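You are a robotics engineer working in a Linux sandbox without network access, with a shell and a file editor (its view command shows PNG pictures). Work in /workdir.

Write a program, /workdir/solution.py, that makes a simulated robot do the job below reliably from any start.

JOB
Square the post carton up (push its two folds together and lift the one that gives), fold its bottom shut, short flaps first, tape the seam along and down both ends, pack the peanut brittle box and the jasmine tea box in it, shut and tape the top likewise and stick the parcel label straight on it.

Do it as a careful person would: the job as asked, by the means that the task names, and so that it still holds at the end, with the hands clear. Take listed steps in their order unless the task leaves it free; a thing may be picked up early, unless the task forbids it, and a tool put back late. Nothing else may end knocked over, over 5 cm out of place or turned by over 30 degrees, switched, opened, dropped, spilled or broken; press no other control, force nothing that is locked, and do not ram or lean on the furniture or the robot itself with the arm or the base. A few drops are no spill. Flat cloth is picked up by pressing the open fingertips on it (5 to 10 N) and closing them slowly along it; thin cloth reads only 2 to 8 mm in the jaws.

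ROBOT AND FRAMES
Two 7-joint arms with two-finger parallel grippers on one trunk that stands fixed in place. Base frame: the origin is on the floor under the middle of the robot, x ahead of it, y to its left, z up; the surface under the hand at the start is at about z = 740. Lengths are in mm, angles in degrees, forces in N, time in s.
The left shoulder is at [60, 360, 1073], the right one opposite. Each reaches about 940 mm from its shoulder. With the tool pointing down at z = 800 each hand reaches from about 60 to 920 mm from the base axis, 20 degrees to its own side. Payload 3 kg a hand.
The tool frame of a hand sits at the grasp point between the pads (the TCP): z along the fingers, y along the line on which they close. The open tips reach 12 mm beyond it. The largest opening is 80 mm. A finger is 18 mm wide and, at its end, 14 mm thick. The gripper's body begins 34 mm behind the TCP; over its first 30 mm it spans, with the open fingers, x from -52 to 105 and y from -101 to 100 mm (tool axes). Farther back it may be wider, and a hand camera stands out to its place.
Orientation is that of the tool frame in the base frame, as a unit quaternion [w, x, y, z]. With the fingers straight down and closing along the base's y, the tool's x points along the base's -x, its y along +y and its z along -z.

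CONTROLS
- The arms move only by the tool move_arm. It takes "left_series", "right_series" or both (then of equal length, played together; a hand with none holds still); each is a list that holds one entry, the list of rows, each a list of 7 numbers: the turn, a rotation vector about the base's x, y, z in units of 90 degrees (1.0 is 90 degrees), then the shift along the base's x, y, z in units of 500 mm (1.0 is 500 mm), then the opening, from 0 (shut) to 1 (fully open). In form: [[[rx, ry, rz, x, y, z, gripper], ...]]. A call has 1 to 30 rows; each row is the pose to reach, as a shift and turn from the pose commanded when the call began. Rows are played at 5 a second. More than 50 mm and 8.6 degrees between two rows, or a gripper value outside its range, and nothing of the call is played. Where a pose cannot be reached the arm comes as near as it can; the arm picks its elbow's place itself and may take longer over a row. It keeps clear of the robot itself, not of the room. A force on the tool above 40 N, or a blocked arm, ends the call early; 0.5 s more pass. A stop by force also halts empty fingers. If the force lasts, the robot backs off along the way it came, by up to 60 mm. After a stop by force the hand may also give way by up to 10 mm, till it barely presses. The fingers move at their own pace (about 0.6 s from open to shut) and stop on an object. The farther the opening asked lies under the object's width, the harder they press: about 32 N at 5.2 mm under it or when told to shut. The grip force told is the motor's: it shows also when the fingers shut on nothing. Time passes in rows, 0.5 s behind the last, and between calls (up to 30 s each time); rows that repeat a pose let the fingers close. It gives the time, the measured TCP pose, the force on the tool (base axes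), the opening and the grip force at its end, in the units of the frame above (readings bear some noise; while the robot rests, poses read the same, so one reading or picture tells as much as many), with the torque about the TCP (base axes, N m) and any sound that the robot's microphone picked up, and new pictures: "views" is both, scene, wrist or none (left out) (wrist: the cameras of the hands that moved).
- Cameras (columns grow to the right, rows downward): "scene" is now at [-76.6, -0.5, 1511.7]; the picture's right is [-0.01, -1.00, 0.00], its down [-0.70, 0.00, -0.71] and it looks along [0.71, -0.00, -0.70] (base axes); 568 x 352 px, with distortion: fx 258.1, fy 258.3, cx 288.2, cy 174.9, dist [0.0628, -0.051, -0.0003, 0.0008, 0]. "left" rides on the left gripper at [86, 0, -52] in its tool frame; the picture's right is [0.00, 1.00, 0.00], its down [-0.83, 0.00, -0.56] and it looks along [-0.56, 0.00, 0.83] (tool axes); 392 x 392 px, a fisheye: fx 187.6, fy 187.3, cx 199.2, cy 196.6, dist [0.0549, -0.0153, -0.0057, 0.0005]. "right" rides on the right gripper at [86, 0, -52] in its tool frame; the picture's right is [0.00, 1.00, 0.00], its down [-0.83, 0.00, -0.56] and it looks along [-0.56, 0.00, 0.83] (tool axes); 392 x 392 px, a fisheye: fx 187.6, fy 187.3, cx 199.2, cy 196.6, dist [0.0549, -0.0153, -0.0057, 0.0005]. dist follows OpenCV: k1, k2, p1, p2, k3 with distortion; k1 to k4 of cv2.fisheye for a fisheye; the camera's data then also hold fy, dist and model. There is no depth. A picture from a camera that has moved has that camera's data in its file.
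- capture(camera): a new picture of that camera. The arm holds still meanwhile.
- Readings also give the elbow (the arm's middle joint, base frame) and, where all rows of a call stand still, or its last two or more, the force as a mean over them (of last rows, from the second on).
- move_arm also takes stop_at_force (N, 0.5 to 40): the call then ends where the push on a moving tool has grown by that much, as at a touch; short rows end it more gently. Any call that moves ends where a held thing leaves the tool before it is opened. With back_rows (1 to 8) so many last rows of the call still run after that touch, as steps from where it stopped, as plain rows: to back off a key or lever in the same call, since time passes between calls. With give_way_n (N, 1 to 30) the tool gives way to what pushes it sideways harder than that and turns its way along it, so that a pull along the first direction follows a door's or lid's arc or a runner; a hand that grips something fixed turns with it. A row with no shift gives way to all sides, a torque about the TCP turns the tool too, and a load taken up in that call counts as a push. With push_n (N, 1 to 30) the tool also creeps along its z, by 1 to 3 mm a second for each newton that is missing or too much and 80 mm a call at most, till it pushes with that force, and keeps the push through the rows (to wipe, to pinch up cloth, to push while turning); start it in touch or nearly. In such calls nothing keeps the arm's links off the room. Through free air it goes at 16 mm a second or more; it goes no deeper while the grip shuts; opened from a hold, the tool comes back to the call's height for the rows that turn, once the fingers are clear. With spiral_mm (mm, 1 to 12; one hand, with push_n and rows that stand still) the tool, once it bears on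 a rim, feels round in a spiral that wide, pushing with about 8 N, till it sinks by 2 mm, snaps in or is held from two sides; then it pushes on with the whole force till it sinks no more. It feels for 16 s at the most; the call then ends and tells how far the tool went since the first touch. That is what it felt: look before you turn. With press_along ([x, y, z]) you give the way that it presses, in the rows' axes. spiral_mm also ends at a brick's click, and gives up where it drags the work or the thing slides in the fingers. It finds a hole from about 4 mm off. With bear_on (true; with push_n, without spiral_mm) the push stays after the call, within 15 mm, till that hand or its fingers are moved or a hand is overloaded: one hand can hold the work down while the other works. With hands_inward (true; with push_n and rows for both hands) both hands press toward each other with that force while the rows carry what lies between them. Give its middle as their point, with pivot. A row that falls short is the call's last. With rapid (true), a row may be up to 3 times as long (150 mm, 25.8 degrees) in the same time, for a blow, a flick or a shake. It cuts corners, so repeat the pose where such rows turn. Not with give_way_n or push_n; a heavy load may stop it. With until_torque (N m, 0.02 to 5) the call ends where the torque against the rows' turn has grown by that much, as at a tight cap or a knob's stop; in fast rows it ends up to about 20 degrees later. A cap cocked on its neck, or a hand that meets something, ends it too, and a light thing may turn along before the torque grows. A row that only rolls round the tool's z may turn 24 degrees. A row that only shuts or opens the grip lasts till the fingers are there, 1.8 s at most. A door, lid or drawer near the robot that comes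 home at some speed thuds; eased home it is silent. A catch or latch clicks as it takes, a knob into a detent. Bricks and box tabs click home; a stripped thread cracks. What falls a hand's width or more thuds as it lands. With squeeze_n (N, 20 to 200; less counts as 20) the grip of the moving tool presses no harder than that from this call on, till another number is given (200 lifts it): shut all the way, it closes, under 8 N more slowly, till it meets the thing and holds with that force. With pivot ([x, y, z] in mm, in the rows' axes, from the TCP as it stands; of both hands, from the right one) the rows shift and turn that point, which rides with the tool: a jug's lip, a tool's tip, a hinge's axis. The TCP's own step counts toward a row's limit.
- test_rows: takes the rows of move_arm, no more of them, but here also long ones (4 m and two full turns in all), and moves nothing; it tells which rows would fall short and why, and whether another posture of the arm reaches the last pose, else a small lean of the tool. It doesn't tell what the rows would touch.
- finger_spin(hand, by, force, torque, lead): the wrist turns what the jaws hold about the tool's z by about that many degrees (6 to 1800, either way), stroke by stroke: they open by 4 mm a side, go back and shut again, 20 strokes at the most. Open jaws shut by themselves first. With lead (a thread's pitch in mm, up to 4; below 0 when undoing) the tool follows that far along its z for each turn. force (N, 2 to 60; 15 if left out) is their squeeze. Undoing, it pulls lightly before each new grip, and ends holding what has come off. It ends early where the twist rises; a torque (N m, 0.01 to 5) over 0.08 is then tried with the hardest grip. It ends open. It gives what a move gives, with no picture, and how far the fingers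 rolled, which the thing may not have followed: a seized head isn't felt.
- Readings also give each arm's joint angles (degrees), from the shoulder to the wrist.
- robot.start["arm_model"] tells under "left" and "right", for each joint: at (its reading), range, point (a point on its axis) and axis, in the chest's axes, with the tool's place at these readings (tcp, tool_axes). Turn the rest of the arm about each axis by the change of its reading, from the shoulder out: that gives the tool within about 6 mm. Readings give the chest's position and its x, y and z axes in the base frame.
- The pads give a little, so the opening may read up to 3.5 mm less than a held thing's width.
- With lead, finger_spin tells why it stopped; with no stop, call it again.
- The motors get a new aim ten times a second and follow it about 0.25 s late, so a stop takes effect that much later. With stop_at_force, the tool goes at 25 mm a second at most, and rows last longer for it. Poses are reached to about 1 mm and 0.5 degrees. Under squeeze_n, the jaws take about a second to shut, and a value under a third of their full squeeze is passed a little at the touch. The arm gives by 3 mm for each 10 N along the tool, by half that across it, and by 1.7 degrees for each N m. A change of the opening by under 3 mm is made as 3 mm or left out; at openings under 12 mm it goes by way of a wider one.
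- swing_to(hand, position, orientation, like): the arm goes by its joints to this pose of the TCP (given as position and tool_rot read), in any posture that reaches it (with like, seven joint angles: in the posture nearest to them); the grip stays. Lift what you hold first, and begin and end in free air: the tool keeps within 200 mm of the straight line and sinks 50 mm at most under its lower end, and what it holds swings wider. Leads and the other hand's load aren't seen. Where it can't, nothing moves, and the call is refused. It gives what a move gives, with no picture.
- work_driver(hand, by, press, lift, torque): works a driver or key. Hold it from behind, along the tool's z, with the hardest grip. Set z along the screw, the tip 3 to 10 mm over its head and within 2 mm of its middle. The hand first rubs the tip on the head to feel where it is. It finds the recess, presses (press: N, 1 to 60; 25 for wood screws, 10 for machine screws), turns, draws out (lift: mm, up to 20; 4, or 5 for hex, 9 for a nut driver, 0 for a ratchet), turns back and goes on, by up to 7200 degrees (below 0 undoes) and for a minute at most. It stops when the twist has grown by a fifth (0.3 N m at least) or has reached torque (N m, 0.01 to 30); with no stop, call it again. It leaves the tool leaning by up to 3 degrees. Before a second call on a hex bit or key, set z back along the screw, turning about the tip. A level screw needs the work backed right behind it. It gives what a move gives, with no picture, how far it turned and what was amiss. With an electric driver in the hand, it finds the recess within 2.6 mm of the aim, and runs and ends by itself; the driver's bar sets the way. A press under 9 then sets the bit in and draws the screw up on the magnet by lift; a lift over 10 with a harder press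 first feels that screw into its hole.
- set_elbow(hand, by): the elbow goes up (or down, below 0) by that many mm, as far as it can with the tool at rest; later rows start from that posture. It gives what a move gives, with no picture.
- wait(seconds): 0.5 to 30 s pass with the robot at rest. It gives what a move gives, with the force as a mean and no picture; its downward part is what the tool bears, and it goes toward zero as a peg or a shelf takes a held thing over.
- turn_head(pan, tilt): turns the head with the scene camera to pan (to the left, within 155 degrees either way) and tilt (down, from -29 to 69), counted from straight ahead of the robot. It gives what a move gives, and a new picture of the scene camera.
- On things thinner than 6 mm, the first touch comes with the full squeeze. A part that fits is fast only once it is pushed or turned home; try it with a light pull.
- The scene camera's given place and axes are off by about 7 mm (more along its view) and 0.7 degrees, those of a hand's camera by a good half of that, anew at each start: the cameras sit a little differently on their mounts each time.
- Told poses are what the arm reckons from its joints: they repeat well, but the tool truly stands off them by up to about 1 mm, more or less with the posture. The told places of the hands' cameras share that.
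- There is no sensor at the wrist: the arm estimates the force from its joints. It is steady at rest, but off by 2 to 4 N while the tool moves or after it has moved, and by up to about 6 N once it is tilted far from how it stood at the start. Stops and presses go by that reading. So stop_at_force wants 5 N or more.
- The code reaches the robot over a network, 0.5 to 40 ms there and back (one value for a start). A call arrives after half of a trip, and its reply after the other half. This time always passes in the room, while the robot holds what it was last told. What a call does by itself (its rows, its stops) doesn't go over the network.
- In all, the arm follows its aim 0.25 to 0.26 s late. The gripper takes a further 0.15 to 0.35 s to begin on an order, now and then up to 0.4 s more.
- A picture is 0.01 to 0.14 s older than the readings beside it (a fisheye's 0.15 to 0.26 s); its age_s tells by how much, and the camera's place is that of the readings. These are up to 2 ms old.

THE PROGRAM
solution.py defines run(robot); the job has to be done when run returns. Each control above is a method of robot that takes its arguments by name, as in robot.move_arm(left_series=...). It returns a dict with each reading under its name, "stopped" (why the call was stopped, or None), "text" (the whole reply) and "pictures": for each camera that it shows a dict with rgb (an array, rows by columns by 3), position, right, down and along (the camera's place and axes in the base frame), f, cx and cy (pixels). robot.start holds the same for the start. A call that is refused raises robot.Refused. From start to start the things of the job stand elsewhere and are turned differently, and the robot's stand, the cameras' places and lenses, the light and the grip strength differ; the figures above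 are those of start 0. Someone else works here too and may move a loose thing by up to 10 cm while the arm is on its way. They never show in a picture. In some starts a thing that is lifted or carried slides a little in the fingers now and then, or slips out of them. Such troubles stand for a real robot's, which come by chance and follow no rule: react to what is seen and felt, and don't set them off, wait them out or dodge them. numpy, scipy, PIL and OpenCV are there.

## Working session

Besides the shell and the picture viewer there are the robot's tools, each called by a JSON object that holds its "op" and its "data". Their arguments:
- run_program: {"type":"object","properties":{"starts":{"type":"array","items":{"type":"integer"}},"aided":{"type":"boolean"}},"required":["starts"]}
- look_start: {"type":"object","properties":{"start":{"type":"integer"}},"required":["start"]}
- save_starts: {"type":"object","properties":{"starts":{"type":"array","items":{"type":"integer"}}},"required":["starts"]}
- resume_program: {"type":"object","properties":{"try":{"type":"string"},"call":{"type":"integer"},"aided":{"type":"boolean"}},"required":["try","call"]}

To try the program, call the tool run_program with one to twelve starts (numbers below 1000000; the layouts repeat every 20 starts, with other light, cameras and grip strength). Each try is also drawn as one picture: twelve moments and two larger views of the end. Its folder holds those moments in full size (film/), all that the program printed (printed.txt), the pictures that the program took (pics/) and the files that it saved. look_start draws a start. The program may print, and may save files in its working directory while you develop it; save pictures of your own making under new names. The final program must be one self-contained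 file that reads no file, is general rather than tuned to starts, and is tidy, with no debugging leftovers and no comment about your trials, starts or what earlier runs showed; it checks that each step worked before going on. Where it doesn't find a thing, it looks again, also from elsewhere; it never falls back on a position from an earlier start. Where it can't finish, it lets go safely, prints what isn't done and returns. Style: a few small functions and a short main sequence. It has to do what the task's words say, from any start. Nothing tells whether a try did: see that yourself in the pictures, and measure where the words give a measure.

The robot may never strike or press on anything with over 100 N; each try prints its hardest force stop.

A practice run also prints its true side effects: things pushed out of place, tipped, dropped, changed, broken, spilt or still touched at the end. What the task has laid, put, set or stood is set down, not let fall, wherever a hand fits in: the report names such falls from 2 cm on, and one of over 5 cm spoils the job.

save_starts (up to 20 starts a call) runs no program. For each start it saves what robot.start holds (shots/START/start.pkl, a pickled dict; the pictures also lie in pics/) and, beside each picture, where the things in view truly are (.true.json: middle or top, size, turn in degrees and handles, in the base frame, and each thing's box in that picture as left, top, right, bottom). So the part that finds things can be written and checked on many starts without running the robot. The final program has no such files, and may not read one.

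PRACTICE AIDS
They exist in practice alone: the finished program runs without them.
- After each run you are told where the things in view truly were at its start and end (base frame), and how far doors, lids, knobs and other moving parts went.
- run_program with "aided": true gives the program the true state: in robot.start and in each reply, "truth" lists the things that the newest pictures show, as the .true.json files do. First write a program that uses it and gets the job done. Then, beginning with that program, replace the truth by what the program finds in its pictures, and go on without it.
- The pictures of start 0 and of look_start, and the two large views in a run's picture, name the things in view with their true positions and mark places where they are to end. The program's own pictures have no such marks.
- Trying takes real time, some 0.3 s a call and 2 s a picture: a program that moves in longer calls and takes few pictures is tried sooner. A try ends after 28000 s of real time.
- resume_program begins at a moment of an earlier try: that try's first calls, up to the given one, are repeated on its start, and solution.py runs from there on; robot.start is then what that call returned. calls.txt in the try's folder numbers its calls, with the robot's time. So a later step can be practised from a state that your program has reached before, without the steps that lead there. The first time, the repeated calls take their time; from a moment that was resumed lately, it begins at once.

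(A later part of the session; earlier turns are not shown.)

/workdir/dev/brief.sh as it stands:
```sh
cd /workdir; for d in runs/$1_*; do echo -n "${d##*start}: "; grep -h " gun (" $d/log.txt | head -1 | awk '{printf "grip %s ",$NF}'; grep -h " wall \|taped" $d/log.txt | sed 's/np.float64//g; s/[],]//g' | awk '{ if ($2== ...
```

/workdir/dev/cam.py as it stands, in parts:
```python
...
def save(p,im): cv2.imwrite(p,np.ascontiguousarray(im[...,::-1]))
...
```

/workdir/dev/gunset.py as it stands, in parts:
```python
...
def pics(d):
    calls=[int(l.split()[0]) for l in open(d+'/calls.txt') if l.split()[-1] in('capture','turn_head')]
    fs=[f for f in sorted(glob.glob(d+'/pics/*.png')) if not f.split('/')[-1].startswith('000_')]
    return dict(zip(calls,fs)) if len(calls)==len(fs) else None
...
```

{"op": "run_program", "data": {"starts": [234,235,236,237,238,239,240,241,249,247,242,243], "aided": true}}

```text
start 234: the program ran to its end; ended at 1157 s after 591 calls; force stops 0; side effects: none; picture: runs/133_start234/film.png
truly, at the start (base frame, mm): post carton middle [592.0, -275.0, 742.0], turned -90.0 degrees; peanut brittle box middle [436.0, -30.0, 758.0], turned 89.0 degrees; post carton inside top [548.0, -275.0, 818.0], turned -90.0 degrees; jasmine tea box middle [548.0, 25.0, 760.0], turned -169.0 degrees; parcel label middle [667.0, -20.0, 815.0], turned -90.0 degrees; post carton back bottom flap middle [503.0, -425.0, 751.0], turned to 0.0 degrees (shut 90.0, open 0.0); label feeder middle [693.0, -20.0, 777.0], turned -90.0 degrees; post carton front bottom flap middle [503.0, -275.0, 742.0], turned to 0.0 degrees (shut 90.0, open 0.0); post carton left bottom flap middle [507.0, -240.0, 748.0], turned to 0.0 degrees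 (shut 90.0, open 0.0); post carton back wall middle [592.0, -425.0, 751.0], turned to 178.0 degrees (shut 90.0, open 0.0); post carton left wall middle [592.0, -240.0, 748.0], turned to 2.0 degrees (shut 90.0, open 0.0); post carton back top flap middle [681.0, -425.0, 751.0], turned to 0.0 degrees (shut 90.0, open 0.0); post carton front top flap middle [681.0, -275.0, 742.0], turned to 0.0 degrees (shut 90.0, open 0.0); post carton left top flap middle [677.0, -240.0, 748.0], turned to 0.0 degrees (shut 90.0, open 0.0)
truly, at the end (base frame, mm): post carton middle [616.0, -316.0, 792.0], turned -173.0 degrees; parcel label middle [607.0, -212.0, 845.0], turned -82.0 degrees; red tape gun middle [602.0, -685.0, 769.0], turned 10.0 degrees; post carton right top flap middle [533.0, -249.0, 839.0], turned to 89.9 degrees (shut 90.0, open 0.0)
truly, parts that move: post carton back bottom flap turns from 90 (shut) to 0 (open) degrees: 0 at the start, -2.1 to 90.3 on the way, 90 at the end; post carton front bottom flap turns from 90 (shut) to 0 (open) degrees: 0 at the start, -1.5 to 90.3 on the way, 90 at the end; post carton left bottom flap turns from 90 (shut) to 0 (open) degrees: 0 at the start, 0 to 119.2 on the way, 89.7 at the end; post carton back wall turns from 90 (shut) to 0 (open) degrees: 178 at the start, 46.6 to 178 on the way, 90.2 at the end; post carton left wall turns from 90 (shut) to 0 (open) degrees: 2 at the start, 2 to 133.4 on the way, 89.8 at the end; post carton back top flap turns from 90 (shut) to 0 (open) degrees: 0 at the start, -60.8 to 90.3 on the way, 90.2 at the end; post carton front top flap turns from 90 (shut) to 0 (open) degrees: 0 at the start, -61.6 to 90.3 on the way, 90.2 at the end; post carton left top flap turns from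 90 (shut) to 0 (open) degrees: 0 at the start, 0 to 123.2 on the way, 89.9 at the end
#455 Backing off: stopped in row 20 (right hand): the held thing left the tool; the commanded pose is now the measured one
#476 Backing off: stopped in row 18 (right hand): the held thing left the tool; the commanded pose is now the measured one
#591 DONE 1156.7

start 235: the program ran to its end; ended at 1160 s after 571 calls; force stops 0; side effects: none; picture: runs/133_start235/film.png
truly, at the start (base frame, mm): post carton middle [632.0, -263.0, 742.0], turned -74.0 degrees; peanut brittle box middle [564.0, -52.0, 758.0], turned -21.0 degrees; post carton inside top [589.0, -276.0, 818.0], turned -74.0 degrees; jasmine tea box middle [552.0, 80.0, 760.0], turned 7.0 degrees; parcel label middle [728.0, -17.0, 815.0], turned -79.0 degrees; post carton front bottom flap middle [547.0, -288.0, 742.0], turned to 0.0 degrees (shut 90.0, open 0.0); post carton back bottom flap middle [589.0, -432.0, 751.0], turned to 0.0 degrees (shut 90.0, open 0.0); post carton left bottom flap middle [541.0, -253.0, 748.0], turned to 0.0 degrees (shut 90.0, open 0.0); post carton back wall middle [674.0, -407.0, 751.0], turned to 178.0 degrees (shut 90.0, open 0.0); post carton left wall middle [622.0, -230.0, 748.0], turned to 2.0 degrees (shut 90.0, open 0.0); label feeder middle [753.0, -13.0, 777.0], turned -79.0 degrees; post carton left top flap middle [704.0, -206.0, 748.0], turned to 0.0 degrees (shut 90.0, open 0.0); post carton front top flap middle [717.0, -238.0, 742.0], turned to 0.0 degrees (shut 90.0, open 0.0); post carton back top flap middle [759.0, -382.0, 751.0], turned to 0.0 degrees (shut 90.0, open 0.0); red tape gun middle [630.0, -636.0, 769.0], turned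 4.0 degrees
truly, at the end (base frame, mm): post carton middle [614.0, -315.0, 792.0], turned -173.0 degrees; parcel label middle [604.0, -210.0, 845.0], turned -83.0 degrees; post carton right top flap middle [532.0, -247.0, 839.0], turned to 89.8 degrees (shut 90.0, open 0.0)
truly, parts that move: post carton front bottom flap turns from 90 (shut) to 0 (open) degrees: 0 at the start, -1.5 to 90.3 on the way, 90 at the end; post carton back bottom flap turns from 90 (shut) to 0 (open) degrees: 0 at the start, -2.1 to 90.3 on the way, 90 at the end; post carton left bottom flap turns from 90 (shut) to 0 (open) degrees: 0 at the start, 0 to 120.9 on the way, 89.7 at the end; post carton back wall turns from 90 (shut) to 0 (open) degrees: 178 at the start, 47 to 178 on the way, 90.2 at the end; post carton left wall turns from 90 (shut) to 0 (open) degrees: 2 at the start, 2 to 133 on the way, 89.8 at the end; post carton left top flap turns from 90 (shut) to 0 (open) degrees: 0 at the start, 0 to 123.4 on the way, 89.8 at the end; post carton front top flap turns from 90 (shut) to 0 (open) degrees: 0 at the start, -62.7 to 90.3 on the way, 90.1 at the end; post carton back top flap turns from 90 (shut) to 0 (open) degrees: 0 at the start, -61.4 to 90.3 on the way, 90.1 at the end
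#571 DONE 1159.6

start 236: the program ran to its end; ended at 1157 s after 570 calls; force stops 0; side effects: none; picture: runs/133_start236/film.png
truly, at the start (base frame, mm): post carton middle [655.0, -164.0, 742.0], turned -95.0 degrees; peanut brittle box middle [580.0, 50.0, 758.0], turned 161.0 degrees; post carton inside top [610.0, -160.0, 818.0], turned -95.0 degrees; jasmine tea box middle [602.0, 135.0, 760.0], turned -3.0 degrees; parcel label middle [767.0, 80.0, 815.0], turned -90.0 degrees; post carton back bottom flap middle [552.0, -305.0, 751.0], turned to 0.0 degrees (shut 90.0, open 0.0); post carton back wall middle [640.0, -314.0, 751.0], turned to 178.0 degrees (shut 90.0, open 0.0); post carton front bottom flap middle [566.0, -156.0, 742.0], turned to 0.0 degrees (shut 90.0, open 0.0); post carton left bottom flap middle [573.0, -122.0, 748.0], turned to 0.0 degrees (shut 90.0, open 0.0); post carton back top flap middle [729.0, -322.0, 751.0], turned to 0.0 degrees (shut 90.0, open 0.0); post carton left wall middle [658.0, -130.0, 748.0], turned to 2.0 degrees (shut 90.0, open 0.0); post carton front top flap middle [743.0, -173.0, 742.0], turned to 0.0 degrees (shut 90.0, open 0.0); label feeder middle [793.0, 80.0, 777.0], turned -90.0 degrees; post carton left top flap middle [742.0, -137.0, 748.0], turned to 0.0 degrees (shut 90.0, open 0.0)
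truly, at the end (base frame, mm): post carton middle [622.0, -314.0, 792.0], turned -174.0 degrees; parcel label middle [611.0, -210.0, 845.0], turned -84.0 degrees
truly, parts that move: post carton back bottom flap turns from 90 (shut) to 0 (open) degrees: 0 at the start, -2.1 to 90.3 on the way, 90 at the end; post carton back wall turns from 90 (shut) to 0 (open) degrees: 178 at the start, 46.9 to 178 on the way, 90.2 at the end; post carton front bottom flap turns from 90 (shut) to 0 (open) degrees: 0 at the start, -1.5 to 90.3 on the way, 90 at the end; post carton left bottom flap turns from 90 (shut) to 0 (open) degrees: 0 at the start, 0 to 120.9 on the way, 89.7 at the end; post carton back top flap turns from 90 (shut) to 0 (open) degrees: 0 at the start, -61 to 90.3 on the way, 90.2 at the end; post carton left wall turns from 90 (shut) to 0 (open) degrees: 2 at the start, 2 to 133.1 on the way, 89.8 at the end; post carton front top flap turns from 90 (shut) to 0 (open) degrees: 0 at the start, -62.3 to 90.3 on the way, 90.1 at the end; post carton left top flap turns from 90 (shut) to 0 (open) degrees: 0 at the start, -0.1 to 123 on the way, 89.8 at the end
#570 DONE 1156.6

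start 237: the program ran to its end; ended at 1172 s after 586 calls; force stops 0; side effects: none; picture: runs/133_start237/film.png
truly, at the start (base frame, mm): post carton middle [568.0, -318.0, 742.0], turned -92.0 degrees; peanut brittle box middle [529.0, -88.0, 758.0], turned -25.0 degrees; post carton inside top [523.0, -316.0, 818.0], turned -92.0 degrees; jasmine tea box middle [524.0, 17.0, 760.0], turned -83.0 degrees; parcel label middle [662.0, 17.0, 815.0], turned -69.0 degrees; post carton back bottom flap middle [473.0, -464.0, 751.0], turned to 0.0 degrees (shut 90.0, open 0.0); post carton front bottom flap middle [479.0, -314.0, 742.0], turned to 0.0 degrees (shut 90.0, open 0.0); post carton back wall middle [562.0, -467.0, 751.0], turned to 178.0 degrees (shut 90.0, open 0.0); post carton left bottom flap middle [484.0, -279.0, 748.0], turned to 0.0 degrees (shut 90.0, open 0.0); label feeder middle [686.0, 26.0, 777.0], turned -69.0 degrees; post carton left wall middle [569.0, -283.0, 748.0], turned to 2.0 degrees (shut 90.0, open 0.0); post carton back top flap middle [651.0, -471.0, 751.0], turned to 0.0 degrees (shut 90.0, open 0.0); post carton front top flap middle [657.0, -321.0, 742.0], turned to 0.0 degrees (shut 90.0, open 0.0); post carton left top flap middle [654.0, -286.0, 748.0], turned to 0.0 degrees (shut 90.0, open 0.0)
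truly, at the end (base frame, mm): post carton middle [610.0, -315.0, 792.0], turned -173.0 degrees; parcel label middle [595.0, -210.0, 845.0], turned -83.0 degrees; post carton right top flap middle [527.0, -248.0, 839.0], turned to 89.8 degrees (shut 90.0, open 0.0)
truly, parts that move: post carton back bottom flap turns from 90 (shut) to 0 (open) degrees: 0 at the start, -2.1 to 90.3 on the way, 90 at the end; post carton front bottom flap turns from 90 (shut) to 0 (open) degrees: 0 at the start, -1.5 to 90.3 on the way, 90 at the end; post carton back wall turns from 90 (shut) to 0 (open) degrees: 178 at the start, 47 to 178 on the way, 90.2 at the end; post carton left bottom flap turns from 90 (shut) to 0 (open) degrees: 0 at the start, 0 to 123.4 on the way, 89.7 at the end; post carton left wall turns from 90 (shut) to 0 (open) degrees: 2 at the start, 2 to 133 on the way, 89.8 at the end; post carton back top flap turns from 90 (shut) to 0 (open) degrees: 0 at the start, -61.2 to 90.3 on the way, 90.1 at the end; post carton front top flap turns from 90 (shut) to 0 (open) degrees: 0 at the start, -62.9 to 90.3 on the way, 90.1 at the end; post carton left top flap turns from 90 (shut) to 0 (open) degrees: 0 at the start, 0 to 124.3 on the way, 89.8 at the end
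#586 DONE 1172.5

start 238: the program ran to its end; ended at 1109 s after 567 calls; force stops 0; side effects: none; picture: runs/133_start238/film.png
truly, at the start (base frame, mm): peanut brittle box middle [409.0, 51.0, 758.0], turned 112.0 degrees; post carton inside top [575.0, -95.0, 818.0], turned -96.0 degrees; jasmine tea box middle [398.0, 187.0, 760.0], turned -109.0 degrees; parcel label middle [532.0, 170.0, 815.0], turned -65.0 degrees; post carton back bottom flap middle [516.0, -240.0, 751.0], turned to 0.0 degrees (shut 90.0, open 0.0); label feeder middle [555.0, 181.0, 777.0], turned -65.0 degrees; post carton back wall middle [605.0, -249.0, 751.0], turned to 178.0 degrees (shut 90.0, open 0.0); post carton front bottom flap middle [531.0, -91.0, 742.0], turned to 0.0 degrees (shut 90.0, open 0.0); post carton left bottom flap middle [539.0, -56.0, 748.0], turned to 0.0 degrees (shut 90.0, open 0.0); post carton left wall middle [623.0, -64.0, 748.0], turned to 2.0 degrees (shut 90.0, open 0.0); post carton back top flap middle [693.0, -257.0, 751.0], turned to 0.0 degrees (shut 90.0, open 0.0); post carton left top flap middle [708.0, -73.0, 748.0], turned to 0.0 degrees (shut 90.0, open 0.0); red tape gun middle [529.0, -521.0, 769.0], turned 5.0 degrees
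truly, at the end (base frame, mm): post carton middle [615.0, -315.0, 792.0], turned -174.0 degrees; parcel label middle [610.0, -208.0, 845.0], turned -83.0 degrees; red tape gun middle [529.0, -521.0, 769.0], turned 4.0 degrees; label feeder middle [555.0, 181.0, 777.0], turned -65.0 degrees; post carton right top flap middle [533.0, -246.0, 839.0], turned to 89.8 degrees (shut 90.0, open 0.0)
truly, parts that move: post carton back bottom flap turns from 90 (shut) to 0 (open) degrees: 0 at the start, -2.1 to 90.3 on the way, 90 at the end; post carton back wall turns from 90 (shut) to 0 (open) degrees: 178 at the start, 47.4 to 178 on the way, 90.2 at the end; post carton front bottom flap turns from 90 (shut) to 0 (open) degrees: 0 at the start, -1.5 to 90.3 on the way, 90 at the end; post carton left bottom flap turns from 90 (shut) to 0 (open) degrees: 0 at the start, 0 to 119 on the way, 89.7 at the end; post carton left wall turns from 90 (shut) to 0 (open) degrees: 2 at the start, 2 to 132.6 on the way, 89.8 at the end; post carton back top flap turns from 90 (shut) to 0 (open) degrees: 0 at the start, -60.6 to 90.3 on the way, 90.1 at the end; post carton left top flap turns from 90 (shut) to 0 (open) degrees: 0 at the start, -0.1 to 121.4 on the way, 89.8 at the end; post carton front top flap turns from 90 (shut) to 0 (open) degrees: 0 at the start, -61.9 to 90.3 on the way, 90.2 at the end
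#567 DONE 1109.0

start 239: the program ran to its end; ended at 1126 s after 576 calls; force stops 4, the hardest at 40 N; side effects: none; picture: runs/133_start239/film.png
truly, at the start (base frame, mm): post carton middle [642.0, -225.0, 742.0], turned -90.0 degrees; peanut brittle box middle [614.0, 32.0, 758.0], turned -96.0 degrees; post carton inside top [597.0, -225.0, 818.0], turned -90.0 degrees; jasmine tea box middle [525.0, 179.0, 760.0], turned 162.0 degrees; parcel label middle [717.0, 30.0, 815.0], turned -90.0 degrees; post carton back bottom flap middle [553.0, -375.0, 751.0], turned to 0.0 degrees (shut 90.0, open 0.0); post carton back wall middle [642.0, -375.0, 751.0], turned to 178.0 degrees (shut 90.0, open 0.0); label feeder middle [743.0, 30.0, 777.0], turned -90.0 degrees; post carton back top flap middle [731.0, -375.0, 751.0], turned to 0.0 degrees (shut 90.0, open 0.0); post carton front bottom flap middle [553.0, -225.0, 742.0], turned to 0.0 degrees (shut 90.0, open 0.0); post carton left bottom flap middle [557.0, -190.0, 748.0], turned to 0.0 degrees (shut 90.0, open 0.0); red tape gun middle [651.0, -636.0, 769.0], turned 10.0 degrees; post carton left wall middle [642.0, -190.0, 748.0], turned to 2.0 degrees (shut 90.0, open 0.0); post carton front top flap middle [731.0, -225.0, 742.0], turned to 0.0 degrees (shut 90.0, open 0.0); post carton left top flap middle [727.0, -190.0, 748.0], turned to 0.0 degrees (shut 90.0, open 0.0)
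truly, at the end (base frame, mm): post carton middle [606.0, -315.0, 792.0], turned -174.0 degrees; peanut brittle box middle [598.0, -243.0, 761.0], turned -84.0 degrees; jasmine tea box middle [598.0, -242.0, 799.0], turned 96.0 degrees; parcel label middle [717.0, 30.0, 815.0], turned -90.0 degrees; post carton front top flap middle [603.0, -285.0, 866.0], turned to 52.6 degrees (shut 90.0, open 0.0); post carton right top flap middle [525.0, -246.0, 841.0], turned to 87.2 degrees (shut 90.0, open 0.0); red tape gun middle [601.0, -360.0, 769.0], turned -168.0 degrees
truly, parts that move: post carton back bottom flap turns from 90 (shut) to 0 (open) degrees: 0 at the start, -2.1 to 90.3 on the way, 90 at the end; post carton back wall turns from 90 (shut) to 0 (open) degrees: 178 at the start, 47.5 to 178 on the way, 90.2 at the end; post carton back top flap turns from 90 (shut) to 0 (open) degrees: 0 at the start, -60.5 to 90.3 on the way, 52.5 at the end; post carton front bottom flap turns from 90 (shut) to 0 (open) degrees: 0 at the start, -1.5 to 90.3 on the way, 90 at the end; post carton left bottom flap turns from 90 (shut) to 0 (open) degrees: 0 at the start, 0 to 121.7 on the way, 89.7 at the end; post carton left wall turns from 90 (shut) to 0 (open) degrees: 2 at the start, 2 to 132.5 on the way, 89.8 at the end; post carton front top flap turns from 90 (shut) to 0 (open) degrees: 0 at the start, -61.9 to 90.3 on the way, 52.6 at the end; post carton left top flap turns from 90 (shut) to 0 (open) degrees: 0 at the start, -0.2 to 121.1 on the way, 87.2 at the end
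#213 Backing off: stopped in row 5 (right hand): the force on the tool passed its limit at 40 N (the readings are from after the stop); the commanded pose is now the measured one
#456 Backing off: stopped in row 11 (right hand): the held thing left the tool; the commanded pose is now the measured one
#505 Backing off: stopped in row 23 (right hand): the held thing left the tool; the commanded pose is now the measured one
#526 Backing off: the tape gun is not between the fingers
#539 Backing off: the tape gun is not between the fingers
#552 Backing off: stopped in row 5 (right hand): the force on the tool passed its limit at 40 N (the readings are from after the stop); the commanded pose is now the measured one
#562 Backing off: stopped in row 5 (right hand): the force on the tool passed its limit at 40 N (the readings are from after the stop); the commanded pose is now the measured one
#572 Backing off: stopped in row 5 (right hand): the force on the tool passed its limit at 40 N (the readings are from after the stop); the commanded pose is now the measured one
#576 NOT DONE shut and tape the top

start 240: the program ran to its end; ended at 1168 s after 587 calls; force stops 0; side effects: none; picture: runs/133_start240/film.png
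truly, at the start (base frame, mm): peanut brittle box middle [680.0, 133.0, 758.0], turned 58.0 degrees; post carton inside top [662.0, -85.0, 818.0], turned -101.0 degrees; jasmine tea box middle [794.0, 287.0, 760.0], turned 18.0 degrees; parcel label middle [789.0, 157.0, 815.0], turned -81.0 degrees; post carton back bottom flap middle [591.0, -224.0, 751.0], turned to 0.0 degrees (shut 90.0, open 0.0); post carton front bottom flap middle [618.0, -76.0, 742.0], turned to 0.0 degrees (shut 90.0, open 0.0); post carton back wall middle [678.0, -240.0, 751.0], turned to 178.0 degrees (shut 90.0, open 0.0); post carton left bottom flap middle [629.0, -43.0, 748.0], turned to 0.0 degrees (shut 90.0, open 0.0); post carton left wall middle [712.0, -58.0, 748.0], turned to 2.0 degrees (shut 90.0, open 0.0); label feeder middle [815.0, 161.0, 777.0], turned -81.0 degrees; post carton back top flap middle [766.0, -256.0, 751.0], turned to 0.0 degrees (shut 90.0, open 0.0); post carton front top flap middle [793.0, -109.0, 742.0], turned to 0.0 degrees (shut 90.0, open 0.0); post carton left top flap middle [796.0, -74.0, 748.0], turned to 0.0 degrees (shut 90.0, open 0.0)
truly, at the end (base frame, mm): post carton middle [610.0, -313.0, 792.0], turned -173.0 degrees; parcel label middle [601.0, -209.0, 845.0], turned -83.0 degrees; post carton right top flap middle [527.0, -246.0, 839.0], turned to 89.8 degrees (shut 90.0, open 0.0)
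truly, parts that move: post carton back bottom flap turns from 90 (shut) to 0 (open) degrees: 0 at the start, -2.1 to 90.3 on the way, 90 at the end; post carton front bottom flap turns from 90 (shut) to 0 (open) degrees: 0 at the start, -1.5 to 90.3 on the way, 90 at the end; post carton back wall turns from 90 (shut) to 0 (open) degrees: 178 at the start, 46.9 to 178 on the way, 90.2 at the end; post carton left bottom flap turns from 90 (shut) to 0 (open) degrees: 0 at the start, 0 to 120.9 on the way, 89.7 at the end; post carton left wall turns from 90 (shut) to 0 (open) degrees: 2 at the start, 2 to 133.1 on the way, 89.8 at the end; post carton back top flap turns from 90 (shut) to 0 (open) degrees: 0 at the start, -61.8 to 90.3 on the way, 90.2 at the end; post carton front top flap turns from 90 (shut) to 0 (open) degrees: 0 at the start, -62.2 to 90.3 on the way, 90.1 at the end; post carton left top flap turns from 90 (shut) to 0 (open) degrees: 0 at the start, -0.2 to 123.2 on the way, 89.8 at the end
#587 DONE 1167.7

start 241: the program ran to its end; ended at 1154 s after 582 calls; force stops 0; side effects: none; picture: runs/133_start241/film.png
truly, at the start (base frame, mm): post carton middle [507.0, -301.0, 742.0], turned -95.0 degrees; peanut brittle box middle [493.0, -20.0, 758.0], turned -157.0 degrees; post carton inside top [463.0, -297.0, 818.0], turned -95.0 degrees; jasmine tea box middle [443.0, 147.0, 760.0], turned -24.0 degrees; parcel label middle [639.0, 0.0, 815.0], turned -73.0 degrees; post carton back bottom flap middle [407.0, -443.0, 751.0], turned to 0.0 degrees (shut 90.0, open 0.0); post carton front bottom flap middle [419.0, -294.0, 742.0], turned to 0.0 degrees (shut 90.0, open 0.0); post carton left bottom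 flap middle [426.0, -259.0, 748.0], turned to 0.0 degrees (shut 90.0, open 0.0); post carton back wall middle [495.0, -450.0, 751.0], turned to 178.0 degrees (shut 90.0, open 0.0); post carton left wall middle [510.0, -266.0, 748.0], turned to 2.0 degrees (shut 90.0, open 0.0); label feeder middle [664.0, 8.0, 777.0], turned -73.0 degrees; post carton back top flap middle [584.0, -458.0, 751.0], turned to 0.0 degrees (shut 90.0, open 0.0); post carton front top flap middle [596.0, -308.0, 742.0], turned to 0.0 degrees (shut 90.0, open 0.0); post carton left top flap middle [595.0, -273.0, 748.0], turned to 0.0 degrees (shut 90.0, open 0.0)
truly, at the end (base frame, mm): post carton middle [581.0, -285.0, 792.0], turned -170.0 degrees; parcel label middle [564.0, -179.0, 845.0], turned -79.0 degrees
truly, parts that move: post carton back bottom flap turns from 90 (shut) to 0 (open) degrees: 0 at the start, -2 to 90.3 on the way, 90 at the end; post carton front bottom flap turns from 90 (shut) to 0 (open) degrees: 0 at the start, -1.5 to 90.3 on the way, 90 at the end; post carton left bottom flap turns from 90 (shut) to 0 (open) degrees: 0 at the start, 0 to 124.8 on the way, 89.7 at the end; post carton back wall turns from 90 (shut) to 0 (open) degrees: 178 at the start, 46.3 to 178 on the way, 90.2 at the end; post carton left wall turns from 90 (shut) to 0 (open) degrees: 2 at the start, 2 to 133.7 on the way, 89.8 at the end; post carton back top flap turns from 90 (shut) to 0 (open) degrees: 0 at the start, -61.4 to 90.3 on the way, 90.2 at the end; post carton front top flap turns from 90 (shut) to 0 (open) degrees: 0 at the start, -63.3 to 90.3 on the way, 90.1 at the end; post carton left top flap turns from 90 (shut) to 0 (open) degrees: 0 at the start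, 0 to 123.4 on the way, 89.9 at the end
#582 DONE 1153.9

start 249: the program ran to its end; ended at 1109 s after 601 calls; force stops 0; side effects: none; picture: runs/133_start249/film.png
truly, at the start (base frame, mm): post carton middle [569.0, -109.0, 742.0], turned -100.0 degrees; peanut brittle box middle [418.0, 150.0, 758.0], turned 177.0 degrees; post carton inside top [525.0, -101.0, 818.0], turned -100.0 degrees; jasmine tea box middle [502.0, 292.0, 760.0], turned -157.0 degrees; parcel label middle [584.0, 135.0, 815.0], turned -94.0 degrees; post carton back wall middle [542.0, -256.0, 751.0], turned to 178.0 degrees (shut 90.0, open 0.0); post carton back bottom flap middle [455.0, -241.0, 751.0], turned to 0.0 degrees (shut 90.0, open 0.0); post carton back top flap middle [630.0, -272.0, 751.0], turned to 0.0 degrees (shut 90.0, open 0.0); post carton left wall middle [575.0, -74.0, 748.0], turned to 2.0 degrees (shut 90.0, open 0.0); post carton front bottom flap middle [482.0, -93.0, 742.0], turned to 0.0 degrees (shut 90.0, open 0.0); post carton front top flap middle [656.0, -125.0, 742.0], turned to 0.0 degrees (shut 90.0, open 0.0); red tape gun middle [499.0, -435.0, 769.0], turned -6.0 degrees; post carton left bottom flap middle [492.0, -59.0, 748.0], turned to 0.0 degrees (shut 90.0, open 0.0); label feeder middle [609.0, 134.0, 777.0], turned -94.0 degrees; post carton left top flap middle [659.0, -90.0, 748.0], turned to 0.0 degrees (shut 90.0, open 0.0); leaflet middle [824.0, -150.0, 873.0], turned -92.0 degrees
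truly, at the end (base frame, mm): post carton middle [551.0, -292.0, 792.0], turned -168.0 degrees; peanut brittle box middle [535.0, -218.0, 761.0], turned 102.0 degrees; jasmine tea box middle [535.0, -218.0, 799.0], turned -78.0 degrees; parcel label middle [584.0, 135.0, 815.0], turned -94.0 degrees; red tape gun middle [538.0, -408.0, 809.0], turned -71.0 degrees; post carton front top flap middle [544.0, -261.0, 864.0], turned to 56.7 degrees (shut 90.0, open 0.0); post carton right top flap middle [462.0, -232.0, 841.0], turned to 87.4 degrees (shut 90.0, open 0.0)
truly, parts that move: post carton back wall turns from 90 (shut) to 0 (open) degrees: 178 at the start, 46.6 to 178 on the way, 90.1 at the end; post carton back bottom flap turns from 90 (shut) to 0 (open) degrees: 0 at the start, -2.1 to 90.3 on the way, 90 at the end; post carton back top flap turns from 90 (shut) to 0 (open) degrees: 0 at the start, -61.9 to 90.3 on the way, 53.2 at the end; post carton left wall turns from 90 (shut) to 0 (open) degrees: 2 at the start, 2 to 133.4 on the way, 89.9 at the end; post carton front bottom flap turns from 90 (shut) to 0 (open) degrees: 0 at the start, -1.5 to 90.3 on the way, 90 at the end; post carton front top flap turns from 90 (shut) to 0 (open) degrees: 0 at the start, -61.9 to 90.3 on the way, 56.7 at the end; post carton left bottom flap turns from 90 (shut) to 0 (open) degrees: 0 at the start, 0 to 121.6 on the way, 89.7 at the end; post carton left top flap turns from 90 (shut) to 0 (open) degrees: 0 at the start, -0.2 to 122.2 on the way, 87.5 at the end
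#446 Backing off: stopped in row 21 (right hand): the held thing left the tool; the commanded pose is now the measured one
#472 Backing off: stopped in row 2 (right hand): the force on the tool changed by as much as was asked; the commanded pose now lies on the row's line, as far along as the tool got
#500 Backing off: the tape gun is not to be seen
#525 Backing off: the tape gun is not to be seen
#550 Backing off: the tape gun is not to be seen
#575 Backing off: the tape gun is not to be seen
#600 Backing off: the tape gun is not to be seen
#601 NOT DONE shut and tape the top

start 247: the program ran to its end; ended at 1234 s after 649 calls; force stops 0; side effects: none; picture: runs/133_start247/film.png
truly, at the start (base frame, mm): post carton middle [584.0, -109.0, 742.0], turned -74.0 degrees; peanut brittle box middle [597.0, 151.0, 758.0], turned -131.0 degrees; post carton inside top [541.0, -121.0, 818.0], turned -74.0 degrees; jasmine tea box middle [573.0, 309.0, 760.0], turned 90.0 degrees; parcel label middle [772.0, 175.0, 815.0], turned -118.0 degrees; post carton back wall middle [624.0, -253.0, 751.0], turned to 178.0 degrees (shut 90.0, open 0.0); post carton back bottom flap middle [539.0, -277.0, 751.0], turned to 0.0 degrees (shut 90.0, open 0.0); post carton back top flap middle [710.0, -230.0, 751.0], turned to 0.0 degrees (shut 90.0, open 0.0); post carton front bottom flap middle [499.0, -133.0, 742.0], turned to 0.0 degrees (shut 90.0, open 0.0); red tape gun middle [705.0, -451.0, 769.0], turned 7.0 degrees; post carton left wall middle [575.0, -75.0, 748.0], turned to 2.0 degrees (shut 90.0, open 0.0); post carton left bottom flap middle [493.0, -98.0, 748.0], turned to 0.0 degrees (shut 90.0, open 0.0); post carton front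 top flap middle [670.0, -85.0, 742.0], turned to 0.0 degrees (shut 90.0, open 0.0); post carton left top flap middle [657.0, -52.0, 748.0], turned to 0.0 degrees (shut 90.0, open 0.0); label feeder middle [795.0, 163.0, 777.0], turned -118.0 degrees
truly, at the end (base frame, mm): post carton middle [610.0, -315.0, 792.0], turned -172.0 degrees; parcel label middle [592.0, -215.0, 845.0], turned -83.0 degrees; post carton right top flap middle [526.0, -249.0, 839.0], turned to 89.8 degrees (shut 90.0, open 0.0)
truly, parts that move: post carton back wall turns from 90 (shut) to 0 (open) degrees: 178 at the start, 46.8 to 178 on the way, 90.2 at the end; post carton back bottom flap turns from 90 (shut) to 0 (open) degrees: 0 at the start, -2.1 to 90.3 on the way, 90 at the end; post carton back top flap turns from 90 (shut) to 0 (open) degrees: 0 at the start, -61 to 90.3 on the way, 90.1 at the end; post carton front bottom flap turns from 90 (shut) to 0 (open) degrees: 0 at the start, -1.5 to 90.3 on the way, 90 at the end; post carton left wall turns from 90 (shut) to 0 (open) degrees: 2 at the start, 2 to 133.2 on the way, 89.8 at the end; post carton left bottom flap turns from 90 (shut) to 0 (open) degrees: 0 at the start, 0 to 120.7 on the way, 89.7 at the end; post carton front top flap turns from 90 (shut) to 0 (open) degrees: 0 at the start, -61.6 to 90.3 on the way, 90.1 at the end; post carton left top flap turns from 90 (shut) to 0 (open) degrees: 0 at the start, 0 to 124.4 on the way, 89.8 at the end
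#188 Backing off: stopped in row 19 (right hand): the held thing left the tool; the commanded pose is now the measured one
#208 Backing off: stopped in row 12 (right hand): the held thing left the tool; the commanded pose is now the measured one
#649 DONE 1234.0

start 242: the program ran to its end; ended at 1152 s after 577 calls; force stops 0; side effects: none; picture: runs/133_start242/film.png
truly, at the start (base frame, mm): post carton middle [592.0, -225.0, 742.0], turned -90.0 degrees; peanut brittle box middle [471.0, -29.0, 758.0], turned 86.0 degrees; post carton inside top [547.0, -225.0, 818.0], turned -90.0 degrees; jasmine tea box middle [509.0, 124.0, 760.0], turned -20.0 degrees; parcel label middle [667.0, 30.0, 815.0], turned -90.0 degrees; post carton back bottom flap middle [503.0, -375.0, 751.0], turned to 0.0 degrees (shut 90.0, open 0.0); label feeder middle [693.0, 30.0, 777.0], turned -90.0 degrees; post carton back wall middle [592.0, -375.0, 751.0], turned to 178.0 degrees (shut 90.0, open 0.0); post carton front bottom flap middle [503.0, -225.0, 742.0], turned to 0.0 degrees (shut 90.0, open 0.0); post carton left bottom flap middle [507.0, -190.0, 748.0], turned to 0.0 degrees (shut 90.0, open 0.0); post carton back top flap middle [681.0, -375.0, 751.0], turned to 0.0 degrees (shut 90.0, open 0.0); post carton left wall middle [592.0, -190.0, 748.0], turned to 2.0 degrees (shut 90.0, open 0.0); post carton front top flap middle [681.0, -225.0, 742.0], turned to 0.0 degrees (shut 90.0, open 0.0); post carton left top flap middle [677.0, -190.0, 748.0], turned to 0.0 degrees (shut 90.0, open 0.0); red tape gun middle [601.0, -636.0, 769.0], turned 10.0 degrees
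truly, at the end (base frame, mm): post carton middle [615.0, -315.0, 792.0], turned -173.0 degrees; parcel label middle [601.0, -211.0, 845.0], turned -82.0 degrees; red tape gun middle [602.0, -638.0, 769.0], turned 10.0 degrees; post carton right top flap middle [532.0, -248.0, 839.0], turned to 89.8 degrees (shut 90.0, open 0.0)
truly, parts that move: post carton back bottom flap turns from 90 (shut) to 0 (open) degrees: 0 at the start, -2.1 to 90.3 on the way, 90 at the end; post carton back wall turns from 90 (shut) to 0 (open) degrees: 178 at the start, 46.7 to 178 on the way, 90.2 at the end; post carton front bottom flap turns from 90 (shut) to 0 (open) degrees: 0 at the start, -1.5 to 90.3 on the way, 90 at the end; post carton left bottom flap turns from 90 (shut) to 0 (open) degrees: 0 at the start, -0.1 to 119.4 on the way, 89.7 at the end; post carton back top flap turns from 90 (shut) to 0 (open) degrees: 0 at the start, -61.5 to 90.3 on the way, 90.2 at the end; post carton left wall turns from 90 (shut) to 0 (open) degrees: 2 at the start, 2 to 133.3 on the way, 89.8 at the end; post carton front top flap turns from 90 (shut) to 0 (open) degrees: 0 at the start, -62.2 to 90.3 on the way, 90.2 at the end; post carton left top flap turns from 90 (shut) to 0 (open) degrees: 0 at the start, 0 to 124 on the way, 89.8 at the end
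#281 Backing off: stopped in row 4 (left hand): the held thing left the tool; the commanded pose is now the measured one
#577 DONE 1151.7

start 243: the program ran to its end; ended at 1125 s after 553 calls; force stops 0; side effects: none; picture: runs/133_start243/film.png
truly, at the start (base frame, mm): post carton middle [612.0, -150.0, 742.0], turned -78.0 degrees; peanut brittle box middle [528.0, 64.0, 758.0], turned -20.0 degrees; post carton inside top [568.0, -160.0, 818.0], turned -78.0 degrees; jasmine tea box middle [608.0, 281.0, 760.0], turned -131.0 degrees; parcel label middle [679.0, 101.0, 815.0], turned -113.0 degrees; post carton back bottom flap middle [557.0, -316.0, 751.0], turned to 0.0 degrees (shut 90.0, open 0.0); post carton front bottom flap middle [525.0, -169.0, 742.0], turned to 0.0 degrees (shut 90.0, open 0.0); post carton left bottom flap middle [521.0, -134.0, 748.0], turned to 0.0 degrees (shut 90.0, open 0.0); post carton back wall middle [644.0, -297.0, 751.0], turned to 178.0 degrees (shut 90.0, open 0.0); post carton left wall middle [604.0, -116.0, 748.0], turned to 2.0 degrees (shut 90.0, open 0.0); post carton back top flap middle [730.0, -278.0, 751.0], turned to 0.0 degrees (shut 90.0, open 0.0); post carton front top flap middle [699.0, -132.0, 742.0], turned to 0.0 degrees (shut 90.0, open 0.0); post carton left top flap middle [687.0, -98.0, 748.0], turned to 0.0 degrees (shut 90.0, open 0.0); label feeder middle [703.0, 91.0, 777.0], turned -113.0 degrees; red tape gun middle [639.0, -573.0, 769.0], turned 0.0 degrees
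truly, at the end (base frame, mm): post carton middle [614.0, -313.0, 792.0], turned -173.0 degrees; parcel label middle [601.0, -210.0, 845.0], turned -84.0 degrees; post carton right top flap middle [532.0, -246.0, 839.0], turned to 89.8 degrees (shut 90.0, open 0.0)
truly, parts that move: post carton back bottom flap turns from 90 (shut) to 0 (open) degrees: 0 at the start, -2.1 to 90.3 on the way, 90 at the end; post carton front bottom flap turns from 90 (shut) to 0 (open) degrees: 0 at the start, -1.5 to 90.3 on the way, 90 at the end; post carton left bottom flap turns from 90 (shut) to 0 (open) degrees: 0 at the start, -0.1 to 122.8 on the way, 89.7 at the end; post carton back wall turns from 90 (shut) to 0 (open) degrees: 178 at the start, 47 to 178 on the way, 90.2 at the end; post carton left wall turns from 90 (shut) to 0 (open) degrees: 2 at the start, 2 to 133 on the way, 89.8 at the end; post carton back top flap turns from 90 (shut) to 0 (open) degrees: 0 at the start, -59.9 to 90.3 on the way, 90.1 at the end; post carton front top flap turns from 90 (shut) to 0 (open) degrees: 0 at the start, -62.5 to 90.3 on the way, 90.1 at the end; post carton left top flap turns from 90 (shut) to 0 (open) degrees: 0 at the start, 0 to 122.7 on the way, 89.8 at the end
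#553 DONE 1124.7
```

```bash
cd /workdir; sh dev/brief.sh 133
```

```text
234: grip 35.9 w-124 t1.61 t1.60 w-126 t1.55 t1.46 ((3.6), (28.7), (0.6)) 
235: grip 37.1 w-125 t1.87 t1.53 w-126 t1.43 t1.66 ((3.0), (28.8), (0.1)) 
236: grip 25.0 w-126 t1.98 t1.54 w-126 t2.00 t1.88 ((0.3), (27.0), (0.2)) 
237: grip 22.3 w-124 t1.87 t1.56 w-125 t1.50 t1.66 ((-1.3), (29.8), (0.1)) 
238: grip 29.5 w-126 t1.65 t1.51 w-125 t1.74 t1.52 ((6.8), (30.3), (0.4)) 
239: grip 36.5 w-124 t1.89 t1.57 t0.49 stop@213 stop@552 stop@562 stop@572 
240: grip 21.1 w-126 t1.96 t1.64 w-126 t1.46 t1.51 ((5.0), (28.7), (-0.2)) 
241: grip 22.8 w-127 t1.63 t0.95 w-124 t1.51 t1.59 ((2.0), (30.2), (0.5)) 
242: grip 37.6 w-126 t1.69 t1.66 w-126 t1.64 t1.64 ((-0.5), (29.0), (0.7)) 
243: grip 42.9 w-125 t1.75 t1.64 w-125 t1.72 t1.55 ((-0.9), (27.5), (-0.6)) 
247: grip 33.7 t0.93 w-124 t2.02 t1.66 w-124 t1.62 t1.67 ((-3.7), (24.3), (-0.2)) 
249: grip 25.9 w-126 t1.44 t1.52 
```

```bash
cd /workdir; awk '$1>=206 && $1<=214' runs/133_start239/joints.txt | sed 's/L \[[^R]* R/R/' | cut -c1-150; grep -E '^#(20|21|22|51|52)[0-9] ' runs/133_start239/log.txt | cut -c1-110;  grep -E '^#(4[4-9])[0-9] ' runs/133_start249/log.txt | cut -c1-110; cd dev; python3 - <<'E'
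from gunset import *
im=Image.new('RGB',(392*3,392*2))
P=pics('../runs/133_start239'); k=[c for c in P if c>505 and 'right' in P[c]][:2]; fs=[P[c] for c in k]
im.paste(Image.open(sorted(glob.glob('../runs/133_start239/film/*'))[-1]).crop((280,100,560,300)).resize((392,280)),(784,0))
P=pics('../runs/133_start249'); k=[c for c in P if c>472 and 'right' in P[c]][:2]; fs+=[P[c] for c in k]
im.paste(Image.open(sorted(glob.glob('../runs/133_start249/film/*'))[-1]).crop((280,100,560,300)).resize((392,280)),(784,392))
for i,f in enumerate(fs): im.paste(Image.open(f),(392*(i%2),392*(i//2)))
im.save('/tmp/m.png')
E
```

```text
206 move_arm R [-33, -13, 8, 168, 64, 102, -54] [300, -255, 999] F[-1, 1, -4] w21.8  
207 move_arm R [-33, -1, 7, 168, 62, 96, -76] [284, -256, 948] F[0, 1, -4] w21.8  
208 move_arm R [-32, 0, 8, 166, 64, 95, -76] [298, -254, 947] F[-1, 1, -4] w21.8 stopped in row 7 (right hand): the force on the tool changed 
209 move_arm R [-30, 6, 8, 162, 64, 93, -66] [314, -253, 930] F[-10, 1, -2] w21.8  
210 move_arm R [-28, -3, 10, 154, 71, 100, -9] [396, -249, 1019] F[-1, 0, -3] w22.0  
211 move_arm R [-28, -8, 9, 159, 70, 101, -10] [363, -251, 1019] F[0, 2, -3] w22.0  
212 move_arm R [-26, 42, -3, 87, 10, 71, -29] [621, -646, 842] F[-1, 0, -4] w21.8  
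213 move_arm R [-24, 39, -4, 105, 4, 34, -40] [623, -660, 786] F[0, 0, 1] w21.8 stopped in row 5 (right hand): the force on the tool passed  
214 wait R [-24, 39, -4, 105, 4, 34, -40] [623, -659, 786] F[-1, 2, 6] w21.8  
#208 wall -123.91878693048095
#213 Backing off: stopped in row 5 (right hand): the force on the tool passed its limit at 40 N (the readings 
#227   see red fish [ 648.1 -637.6    9.8] 0.98 [ 648. -637.   10.]
#514   see red fish [ 419.6 -794.8 -180. ] 0.00 [ 601. -359. -168.]
#517   see red radi [ 549.3 -407.7   50.3] 0.83 [ 601. -359. -168.]
#520   see red fish [ 551.2 -410.7   50.5] 0.75 [ 601. -359. -168.]
#522   see red fish [ 551.  -410.8   49.9] 0.75 [ 601. -359. -168.]
#526 Backing off: the tape gun is not between the fingers
#441   see red fish [ 500.5 -608.8   -7. ] 0.97 
#446 Backing off: stopped in row 21 (right hand): the held thing left the tool; the commanded pose is now the 
#455   see red fish [ 608.2 -521.6  -94. ] 0.07 [ 538. -405.  -67.]
#458   see red radi [ 561.7 -376.2  110.6] 0.63 [ 538. -405.  -67.]
#461   see red fish [ 541.4 -409.5  -60.7] 0.74 [ 538. -405.  -67.]
#464   see red fish [ 498.7 -329.6  109.4] 0.31 [ 538. -405.  -67.]
#467   see red radi [ 561.1 -375.9  111. ] 0.60 [ 538. -405.  -67.]
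#470   see red fish [ 541.2 -409.6  -60.8] 0.70 [ 538. -405.  -67.]
#472 Backing off: stopped in row 2 (right hand): the force on the tool changed by as much as was asked; the co
#479   see red fish [ 505.4 -331.5  105.7] 0.32 [ 538. -408.  -71.]
#482   see red radi [ 566.8 -378.8  106.8] 0.60 [ 538. -408.  -71.]
#485   see red fish [ 539.8 -411.5  -62.8] 0.84 [ 538. -408.  -71.]
#488   see red fish [ 565.3 -414.4  -65.2] 0.38 [ 538. -408.  -71.]
#491   see red radi [ 566.9 -378.8  107. ] 0.61 [ 538. -408.  -71.]
#494   see red fish [ 536.1 -418.8  -51.9] 0.65 [ 538. -408.  -71.]
#497   see red fish [ 531.5 -333.9 -113.2] 0.31 [ 538. -408.  -71.]
```

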